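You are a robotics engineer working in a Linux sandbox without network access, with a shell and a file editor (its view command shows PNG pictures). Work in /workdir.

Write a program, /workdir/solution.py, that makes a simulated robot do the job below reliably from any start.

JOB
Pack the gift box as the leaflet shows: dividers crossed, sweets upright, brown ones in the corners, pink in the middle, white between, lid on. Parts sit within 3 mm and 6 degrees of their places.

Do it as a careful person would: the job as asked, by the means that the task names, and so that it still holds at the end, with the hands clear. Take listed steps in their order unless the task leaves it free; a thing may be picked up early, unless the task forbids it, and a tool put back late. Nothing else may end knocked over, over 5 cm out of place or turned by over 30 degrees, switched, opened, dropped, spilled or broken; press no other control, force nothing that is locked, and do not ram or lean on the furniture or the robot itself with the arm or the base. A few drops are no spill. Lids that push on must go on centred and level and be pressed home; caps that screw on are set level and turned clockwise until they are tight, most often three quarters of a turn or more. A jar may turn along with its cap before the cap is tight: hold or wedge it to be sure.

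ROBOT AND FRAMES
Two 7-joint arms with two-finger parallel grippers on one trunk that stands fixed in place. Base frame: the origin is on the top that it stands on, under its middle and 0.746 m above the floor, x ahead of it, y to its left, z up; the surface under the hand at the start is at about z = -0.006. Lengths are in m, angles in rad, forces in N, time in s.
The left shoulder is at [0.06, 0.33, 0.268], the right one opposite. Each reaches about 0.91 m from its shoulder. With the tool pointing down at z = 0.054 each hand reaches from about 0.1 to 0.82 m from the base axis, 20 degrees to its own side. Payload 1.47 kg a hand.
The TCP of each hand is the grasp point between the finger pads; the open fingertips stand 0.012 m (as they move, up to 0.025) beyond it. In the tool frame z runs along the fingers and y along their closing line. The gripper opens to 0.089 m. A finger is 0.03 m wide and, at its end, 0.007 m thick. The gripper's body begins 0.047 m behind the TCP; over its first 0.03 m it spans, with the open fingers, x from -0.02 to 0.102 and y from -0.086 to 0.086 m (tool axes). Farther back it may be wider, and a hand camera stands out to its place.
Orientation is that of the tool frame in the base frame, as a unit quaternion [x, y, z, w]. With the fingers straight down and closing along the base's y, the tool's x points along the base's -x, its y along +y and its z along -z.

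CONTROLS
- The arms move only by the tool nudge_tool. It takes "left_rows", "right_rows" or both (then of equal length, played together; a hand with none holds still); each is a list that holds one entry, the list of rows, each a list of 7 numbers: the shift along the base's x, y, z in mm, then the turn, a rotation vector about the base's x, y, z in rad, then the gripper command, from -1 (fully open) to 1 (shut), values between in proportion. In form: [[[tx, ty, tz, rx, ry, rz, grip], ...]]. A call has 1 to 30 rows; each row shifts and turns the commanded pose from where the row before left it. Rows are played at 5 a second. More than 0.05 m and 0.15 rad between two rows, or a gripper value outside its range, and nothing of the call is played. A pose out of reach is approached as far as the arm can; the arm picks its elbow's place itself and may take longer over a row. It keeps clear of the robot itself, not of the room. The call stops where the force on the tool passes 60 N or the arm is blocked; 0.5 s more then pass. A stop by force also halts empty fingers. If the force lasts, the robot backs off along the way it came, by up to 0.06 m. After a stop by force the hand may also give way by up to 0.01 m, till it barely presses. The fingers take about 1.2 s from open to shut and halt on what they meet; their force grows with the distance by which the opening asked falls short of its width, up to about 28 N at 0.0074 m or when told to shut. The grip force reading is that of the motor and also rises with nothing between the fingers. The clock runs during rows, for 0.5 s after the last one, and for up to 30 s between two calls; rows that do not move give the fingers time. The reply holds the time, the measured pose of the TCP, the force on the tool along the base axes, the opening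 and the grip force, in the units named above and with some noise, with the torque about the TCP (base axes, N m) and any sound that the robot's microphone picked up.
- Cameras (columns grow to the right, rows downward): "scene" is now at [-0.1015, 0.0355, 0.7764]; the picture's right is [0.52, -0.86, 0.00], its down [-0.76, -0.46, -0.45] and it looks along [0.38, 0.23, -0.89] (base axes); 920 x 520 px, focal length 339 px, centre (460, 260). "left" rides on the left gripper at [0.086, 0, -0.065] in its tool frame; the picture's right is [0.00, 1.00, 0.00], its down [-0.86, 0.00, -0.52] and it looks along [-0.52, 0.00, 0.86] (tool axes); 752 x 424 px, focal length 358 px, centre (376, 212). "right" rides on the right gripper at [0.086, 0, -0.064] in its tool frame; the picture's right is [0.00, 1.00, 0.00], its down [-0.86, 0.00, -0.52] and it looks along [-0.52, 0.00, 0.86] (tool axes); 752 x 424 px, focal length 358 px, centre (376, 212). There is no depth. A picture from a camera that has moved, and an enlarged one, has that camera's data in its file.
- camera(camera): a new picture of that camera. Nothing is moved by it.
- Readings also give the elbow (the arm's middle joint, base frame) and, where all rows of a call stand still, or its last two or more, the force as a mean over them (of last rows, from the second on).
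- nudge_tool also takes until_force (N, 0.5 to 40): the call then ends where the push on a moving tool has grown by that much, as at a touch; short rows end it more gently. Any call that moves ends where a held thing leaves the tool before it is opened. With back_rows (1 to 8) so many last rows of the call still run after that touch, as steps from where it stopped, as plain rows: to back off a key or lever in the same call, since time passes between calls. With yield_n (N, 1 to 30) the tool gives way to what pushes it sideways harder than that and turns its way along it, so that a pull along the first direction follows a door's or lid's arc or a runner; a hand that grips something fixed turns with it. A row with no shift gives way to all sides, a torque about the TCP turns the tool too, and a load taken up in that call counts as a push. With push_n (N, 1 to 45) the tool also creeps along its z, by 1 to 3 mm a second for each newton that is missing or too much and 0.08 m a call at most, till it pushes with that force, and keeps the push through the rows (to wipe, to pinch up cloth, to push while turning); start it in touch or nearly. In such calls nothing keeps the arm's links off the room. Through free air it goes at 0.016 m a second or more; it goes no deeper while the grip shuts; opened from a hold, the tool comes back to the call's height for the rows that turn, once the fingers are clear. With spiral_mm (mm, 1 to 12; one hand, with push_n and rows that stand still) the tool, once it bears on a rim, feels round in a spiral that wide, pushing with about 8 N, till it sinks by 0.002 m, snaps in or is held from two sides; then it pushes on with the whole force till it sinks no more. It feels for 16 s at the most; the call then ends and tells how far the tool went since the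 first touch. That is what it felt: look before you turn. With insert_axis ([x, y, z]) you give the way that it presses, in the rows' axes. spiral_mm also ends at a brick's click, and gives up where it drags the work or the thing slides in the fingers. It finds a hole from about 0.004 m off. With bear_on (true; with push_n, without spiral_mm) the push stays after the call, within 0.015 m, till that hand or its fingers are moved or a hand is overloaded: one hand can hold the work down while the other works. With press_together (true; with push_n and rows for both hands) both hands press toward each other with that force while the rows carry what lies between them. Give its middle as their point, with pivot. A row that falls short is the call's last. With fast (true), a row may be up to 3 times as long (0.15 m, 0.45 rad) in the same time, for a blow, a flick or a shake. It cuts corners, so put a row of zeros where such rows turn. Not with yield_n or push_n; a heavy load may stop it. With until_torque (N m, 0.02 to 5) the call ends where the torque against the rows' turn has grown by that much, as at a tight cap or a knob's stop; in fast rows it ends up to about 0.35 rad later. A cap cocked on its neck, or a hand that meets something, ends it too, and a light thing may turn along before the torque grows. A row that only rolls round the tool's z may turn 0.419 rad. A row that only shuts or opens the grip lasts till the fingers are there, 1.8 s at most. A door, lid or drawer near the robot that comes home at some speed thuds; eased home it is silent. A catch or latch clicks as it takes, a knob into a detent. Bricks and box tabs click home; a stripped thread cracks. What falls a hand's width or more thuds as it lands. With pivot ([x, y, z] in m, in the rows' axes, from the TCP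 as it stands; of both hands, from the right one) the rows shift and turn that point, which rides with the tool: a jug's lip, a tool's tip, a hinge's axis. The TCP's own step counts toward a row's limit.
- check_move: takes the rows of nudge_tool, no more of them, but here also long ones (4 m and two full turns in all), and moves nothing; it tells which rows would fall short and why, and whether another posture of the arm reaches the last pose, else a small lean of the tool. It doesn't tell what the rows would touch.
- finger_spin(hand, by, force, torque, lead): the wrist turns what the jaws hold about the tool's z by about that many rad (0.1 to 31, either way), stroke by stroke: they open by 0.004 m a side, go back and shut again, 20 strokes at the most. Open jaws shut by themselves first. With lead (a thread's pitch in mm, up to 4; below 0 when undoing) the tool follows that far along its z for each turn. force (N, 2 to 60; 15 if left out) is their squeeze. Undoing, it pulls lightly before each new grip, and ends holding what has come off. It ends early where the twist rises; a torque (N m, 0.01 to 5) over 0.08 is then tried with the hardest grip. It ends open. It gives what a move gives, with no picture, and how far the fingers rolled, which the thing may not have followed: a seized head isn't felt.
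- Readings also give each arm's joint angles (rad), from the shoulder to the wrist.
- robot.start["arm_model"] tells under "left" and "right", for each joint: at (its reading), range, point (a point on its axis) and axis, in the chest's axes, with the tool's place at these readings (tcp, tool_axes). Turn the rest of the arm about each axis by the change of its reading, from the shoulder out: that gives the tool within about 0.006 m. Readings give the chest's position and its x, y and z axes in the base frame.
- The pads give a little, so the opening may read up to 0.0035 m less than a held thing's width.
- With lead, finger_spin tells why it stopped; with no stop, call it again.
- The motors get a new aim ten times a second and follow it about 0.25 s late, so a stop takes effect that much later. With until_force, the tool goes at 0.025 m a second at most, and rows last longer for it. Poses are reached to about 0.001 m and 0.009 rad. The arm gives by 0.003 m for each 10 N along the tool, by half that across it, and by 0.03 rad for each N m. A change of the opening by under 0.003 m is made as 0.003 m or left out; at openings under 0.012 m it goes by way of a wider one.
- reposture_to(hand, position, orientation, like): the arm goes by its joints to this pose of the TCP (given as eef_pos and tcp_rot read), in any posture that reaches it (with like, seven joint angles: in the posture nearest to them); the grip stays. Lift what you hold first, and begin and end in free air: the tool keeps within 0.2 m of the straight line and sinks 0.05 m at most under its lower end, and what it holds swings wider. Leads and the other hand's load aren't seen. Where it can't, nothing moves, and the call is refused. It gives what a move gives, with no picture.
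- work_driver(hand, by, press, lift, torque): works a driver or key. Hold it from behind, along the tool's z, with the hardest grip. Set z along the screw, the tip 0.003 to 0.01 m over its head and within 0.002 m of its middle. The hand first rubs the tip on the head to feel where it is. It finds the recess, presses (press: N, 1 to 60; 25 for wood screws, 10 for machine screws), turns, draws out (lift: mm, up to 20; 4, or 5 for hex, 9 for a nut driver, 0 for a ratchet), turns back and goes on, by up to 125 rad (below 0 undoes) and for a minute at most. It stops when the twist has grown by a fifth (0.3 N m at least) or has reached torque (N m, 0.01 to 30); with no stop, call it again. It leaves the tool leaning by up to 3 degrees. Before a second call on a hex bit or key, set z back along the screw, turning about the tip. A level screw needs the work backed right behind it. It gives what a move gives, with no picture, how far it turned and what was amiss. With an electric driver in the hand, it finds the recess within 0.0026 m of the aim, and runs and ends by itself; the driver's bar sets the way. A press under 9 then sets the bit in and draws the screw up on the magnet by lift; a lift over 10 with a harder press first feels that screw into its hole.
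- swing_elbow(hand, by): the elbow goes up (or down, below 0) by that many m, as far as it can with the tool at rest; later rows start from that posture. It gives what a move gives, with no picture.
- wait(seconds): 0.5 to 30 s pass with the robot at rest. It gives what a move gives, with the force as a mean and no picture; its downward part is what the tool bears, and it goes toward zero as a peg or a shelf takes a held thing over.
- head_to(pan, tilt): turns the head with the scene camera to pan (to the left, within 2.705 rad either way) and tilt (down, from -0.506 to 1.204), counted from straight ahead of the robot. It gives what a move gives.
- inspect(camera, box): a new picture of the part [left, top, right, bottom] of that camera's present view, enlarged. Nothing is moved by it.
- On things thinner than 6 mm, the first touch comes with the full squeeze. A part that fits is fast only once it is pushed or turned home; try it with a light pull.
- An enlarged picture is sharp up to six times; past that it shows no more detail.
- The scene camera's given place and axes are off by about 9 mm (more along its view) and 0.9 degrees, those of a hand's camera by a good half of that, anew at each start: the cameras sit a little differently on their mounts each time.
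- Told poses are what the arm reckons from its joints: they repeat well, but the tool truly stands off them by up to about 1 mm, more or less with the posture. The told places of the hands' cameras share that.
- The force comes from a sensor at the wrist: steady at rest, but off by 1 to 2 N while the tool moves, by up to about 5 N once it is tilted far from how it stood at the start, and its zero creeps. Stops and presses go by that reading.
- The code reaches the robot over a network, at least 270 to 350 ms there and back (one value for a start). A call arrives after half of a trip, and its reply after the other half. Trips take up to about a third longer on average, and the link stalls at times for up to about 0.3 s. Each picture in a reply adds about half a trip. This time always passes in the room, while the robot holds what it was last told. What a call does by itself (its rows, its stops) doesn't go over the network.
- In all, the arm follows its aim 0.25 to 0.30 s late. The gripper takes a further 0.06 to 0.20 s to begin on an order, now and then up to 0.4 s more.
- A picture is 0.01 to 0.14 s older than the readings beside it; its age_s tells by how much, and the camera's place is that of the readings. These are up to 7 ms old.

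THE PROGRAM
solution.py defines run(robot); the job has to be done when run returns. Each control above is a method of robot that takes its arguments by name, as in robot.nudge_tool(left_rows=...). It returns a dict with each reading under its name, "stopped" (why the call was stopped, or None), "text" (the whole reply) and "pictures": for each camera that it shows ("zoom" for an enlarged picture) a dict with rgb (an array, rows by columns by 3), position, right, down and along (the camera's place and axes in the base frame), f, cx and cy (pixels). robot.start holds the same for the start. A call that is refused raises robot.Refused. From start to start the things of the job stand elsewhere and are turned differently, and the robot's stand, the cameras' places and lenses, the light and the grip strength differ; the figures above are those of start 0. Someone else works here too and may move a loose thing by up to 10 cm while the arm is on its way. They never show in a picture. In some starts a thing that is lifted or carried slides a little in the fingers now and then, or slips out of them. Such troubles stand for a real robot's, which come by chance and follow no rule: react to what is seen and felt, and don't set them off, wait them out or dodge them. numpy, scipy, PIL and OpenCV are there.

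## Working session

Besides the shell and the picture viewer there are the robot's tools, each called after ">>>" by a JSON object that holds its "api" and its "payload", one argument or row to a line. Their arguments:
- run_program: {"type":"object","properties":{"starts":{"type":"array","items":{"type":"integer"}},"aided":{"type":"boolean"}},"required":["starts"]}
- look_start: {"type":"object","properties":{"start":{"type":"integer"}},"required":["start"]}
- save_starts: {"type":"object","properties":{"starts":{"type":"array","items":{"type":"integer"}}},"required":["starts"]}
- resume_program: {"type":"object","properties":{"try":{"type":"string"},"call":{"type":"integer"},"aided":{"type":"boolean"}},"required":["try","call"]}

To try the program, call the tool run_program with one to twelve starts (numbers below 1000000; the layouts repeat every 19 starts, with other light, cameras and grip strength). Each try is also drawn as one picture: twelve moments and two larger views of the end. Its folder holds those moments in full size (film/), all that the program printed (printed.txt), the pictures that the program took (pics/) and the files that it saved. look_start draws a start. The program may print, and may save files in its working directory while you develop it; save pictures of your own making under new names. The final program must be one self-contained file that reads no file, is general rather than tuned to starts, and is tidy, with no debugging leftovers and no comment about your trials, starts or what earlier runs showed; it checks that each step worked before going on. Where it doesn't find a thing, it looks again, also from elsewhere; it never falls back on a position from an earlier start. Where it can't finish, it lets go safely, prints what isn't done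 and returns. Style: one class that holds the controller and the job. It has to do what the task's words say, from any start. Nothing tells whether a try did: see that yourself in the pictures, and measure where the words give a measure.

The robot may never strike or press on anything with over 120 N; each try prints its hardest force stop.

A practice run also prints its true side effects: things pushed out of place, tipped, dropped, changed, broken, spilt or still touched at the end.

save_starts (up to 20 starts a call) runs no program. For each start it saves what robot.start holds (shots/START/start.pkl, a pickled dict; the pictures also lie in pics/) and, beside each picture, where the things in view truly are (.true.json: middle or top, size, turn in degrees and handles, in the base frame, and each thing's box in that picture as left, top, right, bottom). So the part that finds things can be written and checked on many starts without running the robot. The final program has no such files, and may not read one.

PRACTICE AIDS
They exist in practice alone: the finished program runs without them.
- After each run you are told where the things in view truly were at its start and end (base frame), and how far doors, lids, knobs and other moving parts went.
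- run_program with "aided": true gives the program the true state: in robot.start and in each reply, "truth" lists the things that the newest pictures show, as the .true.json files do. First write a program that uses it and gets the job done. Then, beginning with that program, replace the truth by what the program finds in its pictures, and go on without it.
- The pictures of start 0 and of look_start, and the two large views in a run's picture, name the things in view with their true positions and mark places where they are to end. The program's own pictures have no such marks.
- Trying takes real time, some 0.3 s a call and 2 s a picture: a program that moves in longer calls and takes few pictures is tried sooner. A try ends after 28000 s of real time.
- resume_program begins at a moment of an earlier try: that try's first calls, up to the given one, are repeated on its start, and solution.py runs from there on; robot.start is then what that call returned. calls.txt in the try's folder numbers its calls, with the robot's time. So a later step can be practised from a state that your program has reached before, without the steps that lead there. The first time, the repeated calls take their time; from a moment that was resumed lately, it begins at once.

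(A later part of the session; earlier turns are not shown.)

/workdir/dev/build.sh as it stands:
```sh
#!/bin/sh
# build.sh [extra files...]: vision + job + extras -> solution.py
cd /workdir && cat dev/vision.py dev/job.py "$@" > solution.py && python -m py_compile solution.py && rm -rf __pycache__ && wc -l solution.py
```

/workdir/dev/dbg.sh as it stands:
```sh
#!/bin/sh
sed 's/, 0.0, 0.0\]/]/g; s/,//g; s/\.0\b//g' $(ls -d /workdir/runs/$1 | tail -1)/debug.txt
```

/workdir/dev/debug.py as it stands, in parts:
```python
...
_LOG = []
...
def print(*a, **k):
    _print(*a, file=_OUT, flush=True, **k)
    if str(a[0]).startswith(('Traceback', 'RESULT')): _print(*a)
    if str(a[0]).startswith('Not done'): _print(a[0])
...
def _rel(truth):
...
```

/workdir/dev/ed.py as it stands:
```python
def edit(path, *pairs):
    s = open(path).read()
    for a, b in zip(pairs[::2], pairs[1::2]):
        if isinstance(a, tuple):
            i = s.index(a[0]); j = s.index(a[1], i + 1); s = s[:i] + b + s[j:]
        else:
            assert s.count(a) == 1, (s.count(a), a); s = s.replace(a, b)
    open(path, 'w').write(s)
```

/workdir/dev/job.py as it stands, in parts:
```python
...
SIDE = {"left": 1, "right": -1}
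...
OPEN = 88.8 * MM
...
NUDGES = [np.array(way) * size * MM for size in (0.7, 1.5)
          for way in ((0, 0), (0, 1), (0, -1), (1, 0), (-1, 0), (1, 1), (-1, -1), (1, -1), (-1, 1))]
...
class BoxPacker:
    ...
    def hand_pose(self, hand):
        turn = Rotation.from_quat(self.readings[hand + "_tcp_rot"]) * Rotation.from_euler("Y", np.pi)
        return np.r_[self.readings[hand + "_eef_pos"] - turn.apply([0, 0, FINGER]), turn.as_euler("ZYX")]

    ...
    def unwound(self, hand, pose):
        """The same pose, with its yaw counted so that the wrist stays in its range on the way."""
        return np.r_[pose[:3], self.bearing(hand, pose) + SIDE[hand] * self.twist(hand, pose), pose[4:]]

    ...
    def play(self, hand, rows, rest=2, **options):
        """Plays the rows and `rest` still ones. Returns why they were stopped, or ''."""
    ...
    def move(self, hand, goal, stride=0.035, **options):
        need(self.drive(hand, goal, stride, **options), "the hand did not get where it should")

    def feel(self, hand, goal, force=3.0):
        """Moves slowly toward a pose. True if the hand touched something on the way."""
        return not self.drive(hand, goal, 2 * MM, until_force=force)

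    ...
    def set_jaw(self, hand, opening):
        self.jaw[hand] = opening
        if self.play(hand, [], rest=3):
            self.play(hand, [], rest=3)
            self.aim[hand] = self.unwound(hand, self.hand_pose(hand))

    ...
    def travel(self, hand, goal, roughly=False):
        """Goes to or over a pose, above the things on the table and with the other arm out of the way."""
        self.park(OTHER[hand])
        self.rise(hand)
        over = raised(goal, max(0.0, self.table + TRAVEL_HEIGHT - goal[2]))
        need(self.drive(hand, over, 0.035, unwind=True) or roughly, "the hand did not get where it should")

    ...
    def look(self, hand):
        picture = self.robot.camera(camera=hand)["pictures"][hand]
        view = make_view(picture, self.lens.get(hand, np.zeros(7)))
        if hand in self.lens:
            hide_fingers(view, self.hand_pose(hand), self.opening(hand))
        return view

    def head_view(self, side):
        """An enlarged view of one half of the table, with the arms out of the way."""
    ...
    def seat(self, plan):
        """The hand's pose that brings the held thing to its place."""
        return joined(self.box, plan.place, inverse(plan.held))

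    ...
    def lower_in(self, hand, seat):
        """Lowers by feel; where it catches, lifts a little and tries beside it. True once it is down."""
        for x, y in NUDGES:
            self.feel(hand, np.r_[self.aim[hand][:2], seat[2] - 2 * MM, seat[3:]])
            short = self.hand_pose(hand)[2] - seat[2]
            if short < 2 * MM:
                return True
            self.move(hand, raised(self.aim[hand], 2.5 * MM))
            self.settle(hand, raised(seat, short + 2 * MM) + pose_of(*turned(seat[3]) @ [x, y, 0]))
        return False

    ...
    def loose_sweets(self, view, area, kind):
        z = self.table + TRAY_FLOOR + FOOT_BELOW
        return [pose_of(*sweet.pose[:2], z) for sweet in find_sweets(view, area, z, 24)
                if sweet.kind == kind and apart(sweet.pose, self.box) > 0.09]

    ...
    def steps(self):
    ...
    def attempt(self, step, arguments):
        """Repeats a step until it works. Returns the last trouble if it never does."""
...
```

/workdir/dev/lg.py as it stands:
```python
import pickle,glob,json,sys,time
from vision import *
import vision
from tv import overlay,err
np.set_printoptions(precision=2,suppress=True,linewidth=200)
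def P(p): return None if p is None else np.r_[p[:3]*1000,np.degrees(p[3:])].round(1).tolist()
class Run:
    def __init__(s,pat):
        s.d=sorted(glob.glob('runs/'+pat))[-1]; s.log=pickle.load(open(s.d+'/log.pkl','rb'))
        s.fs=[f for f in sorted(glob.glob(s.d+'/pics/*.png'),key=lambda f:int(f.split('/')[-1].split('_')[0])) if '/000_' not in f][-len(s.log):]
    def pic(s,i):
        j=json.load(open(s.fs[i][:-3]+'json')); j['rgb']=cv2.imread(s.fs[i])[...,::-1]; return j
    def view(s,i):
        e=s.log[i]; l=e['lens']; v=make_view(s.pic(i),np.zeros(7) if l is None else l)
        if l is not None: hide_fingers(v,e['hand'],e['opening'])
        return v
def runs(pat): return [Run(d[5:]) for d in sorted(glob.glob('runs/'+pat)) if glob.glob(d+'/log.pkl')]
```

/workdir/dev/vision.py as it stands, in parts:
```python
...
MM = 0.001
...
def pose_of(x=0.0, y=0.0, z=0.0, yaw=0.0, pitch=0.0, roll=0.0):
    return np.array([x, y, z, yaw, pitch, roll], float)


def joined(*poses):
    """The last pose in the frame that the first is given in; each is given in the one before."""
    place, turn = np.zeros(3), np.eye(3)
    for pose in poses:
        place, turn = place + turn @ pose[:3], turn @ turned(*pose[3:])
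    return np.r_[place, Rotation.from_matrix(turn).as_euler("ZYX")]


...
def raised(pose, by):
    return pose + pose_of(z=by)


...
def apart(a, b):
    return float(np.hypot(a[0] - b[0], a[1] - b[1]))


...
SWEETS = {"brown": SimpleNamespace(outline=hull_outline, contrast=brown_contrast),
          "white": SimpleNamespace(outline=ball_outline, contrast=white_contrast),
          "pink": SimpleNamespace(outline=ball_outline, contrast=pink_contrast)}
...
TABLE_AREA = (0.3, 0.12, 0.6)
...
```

```bash
cd /workdir
cat > dev/q.py <<'E'
from ed import edit
edit('dev/job.py',
('        for x, y in NUDGES:', '            self.move(hand, raised(self.aim[hand], 2.5'),
'''        def press(force):
            self.feel(hand, np.r_[self.aim[hand][:2], seat[2] - 5 * MM, seat[3:]], force)
            return self.hand_pose(hand)[2] - seat[2]

        for x, y in NUDGES:
            short = press(2.5)
            if 1.5 * MM < short < 6.5 * MM:
                short = press(9.0)
            if short < 4.5 * MM:
                return True
''')
E
python dev/q.py
cat > dev/x2.py <<'E'
def _main(j):
    j.robot.head_to(pan=0.0, tilt=1.1)
    for hand in SIDE: j.move(hand, np.r_[0.35, j.aim[hand][1], 0.28, j.aim[hand][3:]])
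    for name, step, a in list(j.steps())[:6]: j.attempt(step, a)
    rng = np.random.default_rng(int(abs(j.box[0]) * 1e7)); h = 'right'
    v = j.head_view(h); S = [(k, p) for k in SWEETS for p in j.loose_sweets(v, TABLE_AREA, k)]
    S.sort(key=lambda s: -s[1][1]); mid = np.mean([p for k, p in S], 0)
    for n, (k, p) in enumerate(S):
        try:
            j.jaw[h] = .044; j.travel(h, p)
            p = min(j.loose_sweets(j.look(h), (*p[:2], .055), k), key=lambda q: apart(p, q))
            j.travel(h, p); j.feel(h, raised(p, -.002)); j.set_jaw(h, .027)
            to = joined(j.box, pose_of(*rng.uniform(-.065, .065, 2))) if n % 2 == 0 else (mid + pose_of(rng.uniform(-.06, .06), .03) if n > 2 else j.box + pose_of(-.11, -.03))
            to = pose_of(*to[:2], j.table + .062)
            j.travel(h, to + pose_of(y=-.07)); j.move(h, to + pose_of(y=-.07))
            rows = j.rows(h, j.aim[h], to + pose_of(y=.05), .0201)
            for r in rows[2:]: r[6] = 0.0
            j.jaw[h] = .0444; j.play(h, rows); j.aim[h] = j.unwound(h, j.hand_pose(h))
        except Exception as e: print('skip', e)
    j.head_view('left'); j.head_view('right')
    T = {tuple(t['centre']): t for e in _LOG[-2:] for t in e['truth'] if 'sweet' in t['name'] and 'tray' not in t['name']}
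    print('RESULT', _rel(_LOG[-1]['truth']))
    j.jaw[h] = .044
    for t in T.values():
        p = pose_of(*t['centre'])
        if apart(p, j.box) < .09: continue
        for off in (pose_of(.04, .07), pose_of()):
            j.travel(h, p + off, roughly=True); j.look(h)
    j.jaw[h] = OPEN
    for off in (pose_of(.07, .045, .09), pose_of(.07, -.045, .09), pose_of(.05, 0, .09)):
        j.travel(h, joined(j.box, off), roughly=True); j.look(h)
E
dev/build.sh dev/debug.py dev/x2.py
```

```text
1199 solution.py
```

>>> {"api": "run_program", "payload": {
  "starts": [1,3,9,14,18,70],
  "aided": true
}}

```text
start 1: the program ran to its end; ended at 594 s after 282 calls; force stops 0; side effects: none; picture: runs/048_start1/film.png
truly, at the start (base frame, m): 
truly, at the end (base frame, m): gift box middle [0.364, 0.045, 0.016], turned -4.0 degrees; gold divider middle [0.34, 0.047, 0.011], turned -94.0 degrees; gold divider middle [0.388, 0.043, 0.011], turned -94.0 degrees; gold divider middle [0.366, 0.069, 0.011], turned 175.0 degrees; gold divider middle [0.363, 0.021, 0.011], turned 176.0 degrees; chocolate sweet middle [0.381, 0.069, 0.037], turned 131.0 degrees; chocolate sweet middle [0.285, -0.167, 0.015], turned -172.0 degrees; chocolate sweet middle [0.183, -0.24, 0.015], turned -128.0 degrees; chocolate sweet middle [0.257, -0.031, 0.011], turned -77.0 degrees; coconut sweet middle [0.37, 0.039, 0.015], turned -113.0 degrees; coconut sweet middle [0.237, -0.27, 0.015], turned 18.0 degrees; coconut sweet middle [0.319, 0.056, 0.015], turned 84.0 degrees; coconut sweet middle [0.225, 0.047, 0.011], turned 85.0 degrees; strawberry sweet middle [0.404, -0.009, 0.015], turned -169.0 degrees; gift box lid middle [0.464, 0.441, 0.016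], turned 77.0 degrees; leaflet middle [0.603, 0.004, 0.128], turned -89.0 degrees
RESULT divi 0.3 z4; divi 0.3 z4; divi 0.3 z4 t180; divi 0.7 z4 t180; choc 27.5 z26; coco 8.5 z-5 t103; coco 8.2 z-9 t123; stra 5.3 z-3 t103

start 3: the program ran to its end; ended at 541 s after 253 calls; force stops 0; side effects: none; picture: runs/048_start3/film.png
truly, at the start (base frame, m): 
truly, at the end (base frame, m): gift box middle [0.365, 0.003, 0.018], turned 101.0 degrees; gold divider middle [0.341, -0.001, 0.013], turned -79.0 degrees; gold divider middle [0.389, 0.008, 0.013], turned -79.0 degrees; gold divider middle [0.36, 0.026, 0.013], turned -169.0 degrees; gold divider middle [0.37, -0.021, 0.013], turned -169.0 degrees; chocolate sweet middle [0.309, -0.005, 0.017], turned 44.0 degrees; chocolate sweet middle [0.35, 0.057, 0.018], turned -167.0 degrees; chocolate sweet middle [0.345, -0.16, 0.018], turned 28.0 degrees; chocolate sweet middle [0.255, -0.055, 0.014], turned -80.0 degrees; coconut sweet middle [0.368, -0.135, 0.018], turned -18.0 degrees; coconut sweet middle [0.412, 0.054, 0.018], turned 149.0 degrees; coconut sweet middle [0.469, -0.181, 0.018], turned 57.0 degrees; coconut sweet middle [0.361, 0.005, 0.018], turned -123.0 degrees; strawberry sweet middle [0.452, -0.084, 0.014], turned -85.0 degrees; gift box lid middle [0.233, 0.492, 0.019], turned -145.0 degrees; leaflet middle [0.585, 0.15, 0.131], turned -85.0 degrees
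RESULT divi 0.7 z4; divi 0.6 z4; divi 0.7 z4 t180; divi 0.6 z4 t178; choc 9.0 z-8 t122; choc 9.0 z-6 t103; choc@[0.345, -0.16, 0.018] t73!; coco@[0.368, -0.135, 0.018] t103!; coco 10.5 z4 t178; coco 4.5 z-3 t103; stra@[0.452, -0.084, 0.014] t73!

start 9: the program ran to its end; ended at 593 s after 288 calls; force stops 0; side effects: none; picture: runs/048_start9/film.png
truly, at the start (base frame, m): 
truly, at the end (base frame, m): gift box middle [0.305, 0.02, 0.013], turned -74.0 degrees; gold divider middle [0.328, 0.027, 0.008], turned -74.0 degrees; gold divider middle [0.281, 0.014, 0.008], turned -74.0 degrees; gold divider middle [0.298, 0.044, 0.008], turned -164.0 degrees; gold divider middle [0.311, -0.003, 0.008], turned -164.0 degrees; chocolate sweet middle [0.35, 0.026, 0.013], turned 128.0 degrees; chocolate sweet middle [0.343, -0.139, 0.013], turned -27.0 degrees; chocolate sweet middle [0.218, -0.269, 0.013], turned -133.0 degrees; chocolate sweet middle [0.187, 0.053, 0.009], turned -25.0 degrees; coconut sweet middle [0.255, 0.0, 0.013], turned 58.0 degrees; coconut sweet middle [0.255, -0.235, 0.013], turned 31.0 degrees; coconut sweet middle [0.272, -0.035, 0.013], turned 61.0 degrees; coconut sweet middle [0.271, -0.121, 0.013], turned 121.0 degrees; strawberry sweet middle [0.346, 0.049, 0.033], turned 152.0 degrees; gift box lid middle [0.352, 0.472, 0.014], turned -59.0 degrees; slotted board middle [0.37, 0.221, 0.001], turned -98.0 degrees
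RESULT trouble pack_divider [False] call 129 it does not keep still
RESULT divi 0.4 z4; divi 1.1 z4; divi 1.0 z4 t179; divi 0.6 z4 t180; choc 7.3 z4; choc@[0.343, -0.139, 0.013] t73!; choc@[0.187, 0.053, 0.009] t73!; coco 7.8 z0 t78; coco@[0.255, -0.235, 0.013] t150!; coco 4.4 z4; coco@[0.271, -0.121, 0.013] t73!; stra 16.6 z16 t27

start 14: the program ran to its end; ended at 603 s after 273 calls; force stops 0; side effects: none; picture: runs/048_start14/film.png
truly, at the start (base frame, m): 
truly, at the end (base frame, m): gift box middle [0.342, -0.009, 0.013], turned -95.0 degrees; gold divider middle [0.318, -0.007, 0.008], turned -95.0 degrees; gold divider middle [0.365, -0.011, 0.008], turned -95.0 degrees; gold divider middle [0.344, 0.015, 0.008], turned -5.0 degrees; gold divider middle [0.34, -0.034, 0.008], turned -5.0 degrees; chocolate sweet middle [0.398, -0.007, 0.012], turned 85.0 degrees; chocolate sweet middle [0.346, -0.111, 0.008], turned 161.0 degrees; chocolate sweet middle [0.331, -0.06, 0.012], turned -144.0 degrees; chocolate sweet middle [0.19, -0.041, 0.008], turned -140.0 degrees; coconut sweet middle [0.286, -0.012, 0.012], turned 1.0 degrees; coconut sweet middle [0.311, -0.161, 0.013], turned 120.0 degrees; coconut sweet middle [0.386, -0.067, 0.012], turned 54.0 degrees; coconut sweet middle [0.312, -0.107, 0.009], turned 138.0 degrees; strawberry sweet middle [0.282, -0.048, 0.012], turned 131.0 degrees; gift box lid middle [0.302, 0.385, 0.013], turned 142.0 degrees; leaflet middle [0.571, -0.136, 0.125], turned -94.0 degrees
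RESULT divi 0.1 z4; divi 0.9 z4; divi 0.1 z4 t180; divi 1.1 z4 t180; choc 10.3 z-6 t122; choc 7.5 z4; choc@[0.19, -0.041, 0.008] t180!; coco 10.9 z-7 t122; coco@[0.311, -0.161, 0.013] t73!; coco 6.0 z4; coco@[0.312, -0.107, 0.009] t73!; stra 9.2 z4

start 18: the program ran to its end; ended at 606 s after 284 calls; force stops 0; side effects: none; picture: runs/048_start18/film.png
truly, at the start (base frame, m): 
truly, at the end (base frame, m): gift box middle [0.335, 0.048, 0.019], turned -75.0 degrees; gold divider middle [0.312, 0.042, 0.014], turned -75.0 degrees; gold divider middle [0.358, 0.054, 0.014], turned -75.0 degrees; gold divider middle [0.329, 0.071, 0.014], turned -165.0 degrees; gold divider middle [0.341, 0.024, 0.014], turned -165.0 degrees; chocolate sweet middle [0.353, 0.085, 0.04], turned 121.0 degrees; chocolate sweet middle [0.372, -0.079, 0.015], turned -90.0 degrees; chocolate sweet middle [0.389, 0.059, 0.019], turned 143.0 degrees; chocolate sweet middle [0.238, 0.05, 0.014], turned 101.0 degrees; coconut sweet middle [0.312, 0.063, 0.04], turned -45.0 degrees; coconut sweet middle [0.188, -0.168, 0.02], turned -44.0 degrees; coconut sweet middle [0.284, 0.04, 0.018], turned 50.0 degrees; coconut sweet middle [0.282, -0.184, 0.018], turned 91.0 degrees; strawberry sweet middle [0.393, -0.031, 0.014], turned 148.0 degrees; gift box lid middle [0.511, 0.436, 0.019], turned -163.0 degrees; leaflet middle [0.589, 0.029, 0.131], turned -100.0 degrees
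RESULT divi 0.3 z4; divi 0.3 z4; divi 0.3 z4 t180; divi 0.8 z4 t180; choc 27.0 z26; choc@[0.372, -0.079, 0.015] t73!; choc 7.8 z-5 t73; choc@[0.238, 0.05, 0.014] t150!; coco 27.5 z26; coco@[0.188, -0.168, 0.02] t12!; coco 6.4 z4; stra@[0.393, -0.031, 0.014] t93!

start 70: the program ran to its end; ended at 545 s after 248 calls; force stops 0; side effects: none; picture: runs/048_start70/film.png
truly, at the start (base frame, m): 
truly, at the end (base frame, m): gift box middle [0.385, -0.034, 0.015], turned 97.0 degrees; gold divider middle [0.361, -0.037, 0.01], turned -83.0 degrees; gold divider middle [0.409, -0.032, 0.01], turned -83.0 degrees; gold divider middle [0.382, -0.011, 0.01], turned 7.0 degrees; gold divider middle [0.388, -0.058, 0.01], turned 7.0 degrees; chocolate sweet middle [0.38, -0.03, 0.015], turned -163.0 degrees; chocolate sweet middle [0.406, -0.236, 0.015], turned -163.0 degrees; chocolate sweet middle [0.329, -0.338, 0.015], turned -113.0 degrees; chocolate sweet middle [0.277, -0.063, 0.011], turned -63.0 degrees; coconut sweet middle [0.374, 0.019, 0.014], turned 58.0 degrees; coconut sweet middle [0.369, -0.418, 0.011], turned 24.0 degrees; coconut sweet middle [0.441, -0.026, 0.014], turned 157.0 degrees; coconut sweet middle [0.473, -0.289, 0.015], turned 143.0 degrees; strawberry sweet middle [0.456, -0.321, 0.015], turned 169.0 degrees; gift box lid middle [0.234, 0.38, 0.016], turned -86.0 degrees; steel sweet tray middle [0.384, -0.266, -0.001], turned -82.0 degrees
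Traceback (most recent call last):
  File "solution.py", line 1162, in run
    _main(r.job)
    ~~~~~^^^^^^^
  File "solution.py", line 1188, in _main
    j.head_view('left'); j.head_view('right')
    ~~~~~~~~~~~^^^^^^^^
  File "solution.py", line 771, in head_view
    self.park(hand)
    ~~~~~~~~~^^^^^^
  File "solution.py", line 717, in park
    self.move(hand, pose_of(0.18, side * 0.64, 0.2, side * 2.0), unwind=True)
    ~~~~~~~~~^^^^^^^^^^^^^^^^^^^^^^^^^^^^^^^^^^^^^^^^^^^^^^^^^^^^^^^^^^^^^^^^
  File "solution.py", line 679, in move
    need(self.drive(hand, goal, stride, **options), "the hand did not get where it should")
    ~~~~^^^^^^^^^^^^^^^^^^^^^^^^^^^^^^^^^^^^^^^^^^^^^^^^^^^^^^^^^^^^^^^^^^^^^^^^^^^^^^^^^^^
  File "solution.py", line 579, in need
    raise RuntimeError(trouble)
RuntimeError: the hand did not get where it should
```

```bash
cd /workdir && dev/dbg.sh 048_start70 | grep -E 'FELL|SHORT' | tail -4 | cut -c1-330; dev/dbg.sh 048_start9 | grep -B12 'keep still' | cut -c1-150; cat > dev/q.py <<'E'
from lg import *
ims=[]
for s in (1,3,14):
    r=Run('048_start%d'%s); n=len(r.log)
    for i in (n-3,n-1): ims.append(cv2.imread(r.fs[i]))
cv2.imwrite('pics/m.png',np.vstack([np.hstack(ims[i:i+2]) for i in (0,2,4)]))
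E
python dev/q.py
```

```text
   FELL call 246 right hand out of reach approached as far as the arm can: row 1 (row 1: joint 2 7 at its end (1 is at the shoulder); short by 0.009 m and 0.07 rad)
   FELL call 247 right hand out of reach approached as far as the arm can: row 1 (row 1: joint 2 7 at its end (1 is at the shoulder); short by 0.016 m and 0.14 rad)
   FELL call 248 right hand out of reach approached as far as the arm can: row 1 (row 1: joint 2 7 at its end (1 is at the shoulder); short by 0.016 m and 0.14 rad)
   SHORT call 248 right [180 -640 200 -114.6] [385.8 -318.7 129.3 61.7 2.1 -0.1]
   TRUTH divi 1 z4; divi 1.2 z4; divi@[0.393 0.217 0.01] t180!; divi 1.1 z4 t180
>> pack_divider [False] call 115 t 243.9
  plan left [367.2 228.4 10.5 82.9] [0 0 0 0] [0 24 15 0]
   look 26 call 117 left approach
  plan left [390.5 198.8 10.5 81.9] [0 0 0 0] [0 24 15 0]
   look 27 call 120 left approach
  plan left [393.1 218.1 10.5 81.9] [0 0 0 0] [0 24 15 0]
   look 28 call 123 left approach
  plan left [391.5 208.5 10.5 81.8] [0 0 0 0] [0 24 15 0]
   look 29 call 126 left approach
  plan left [393 217.9 10.5 81.9] [0 0 0 0] [0 24 15 0]
   look 30 call 129 left approach
RESULT trouble pack_divider [False] call 129 it does not keep still
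```

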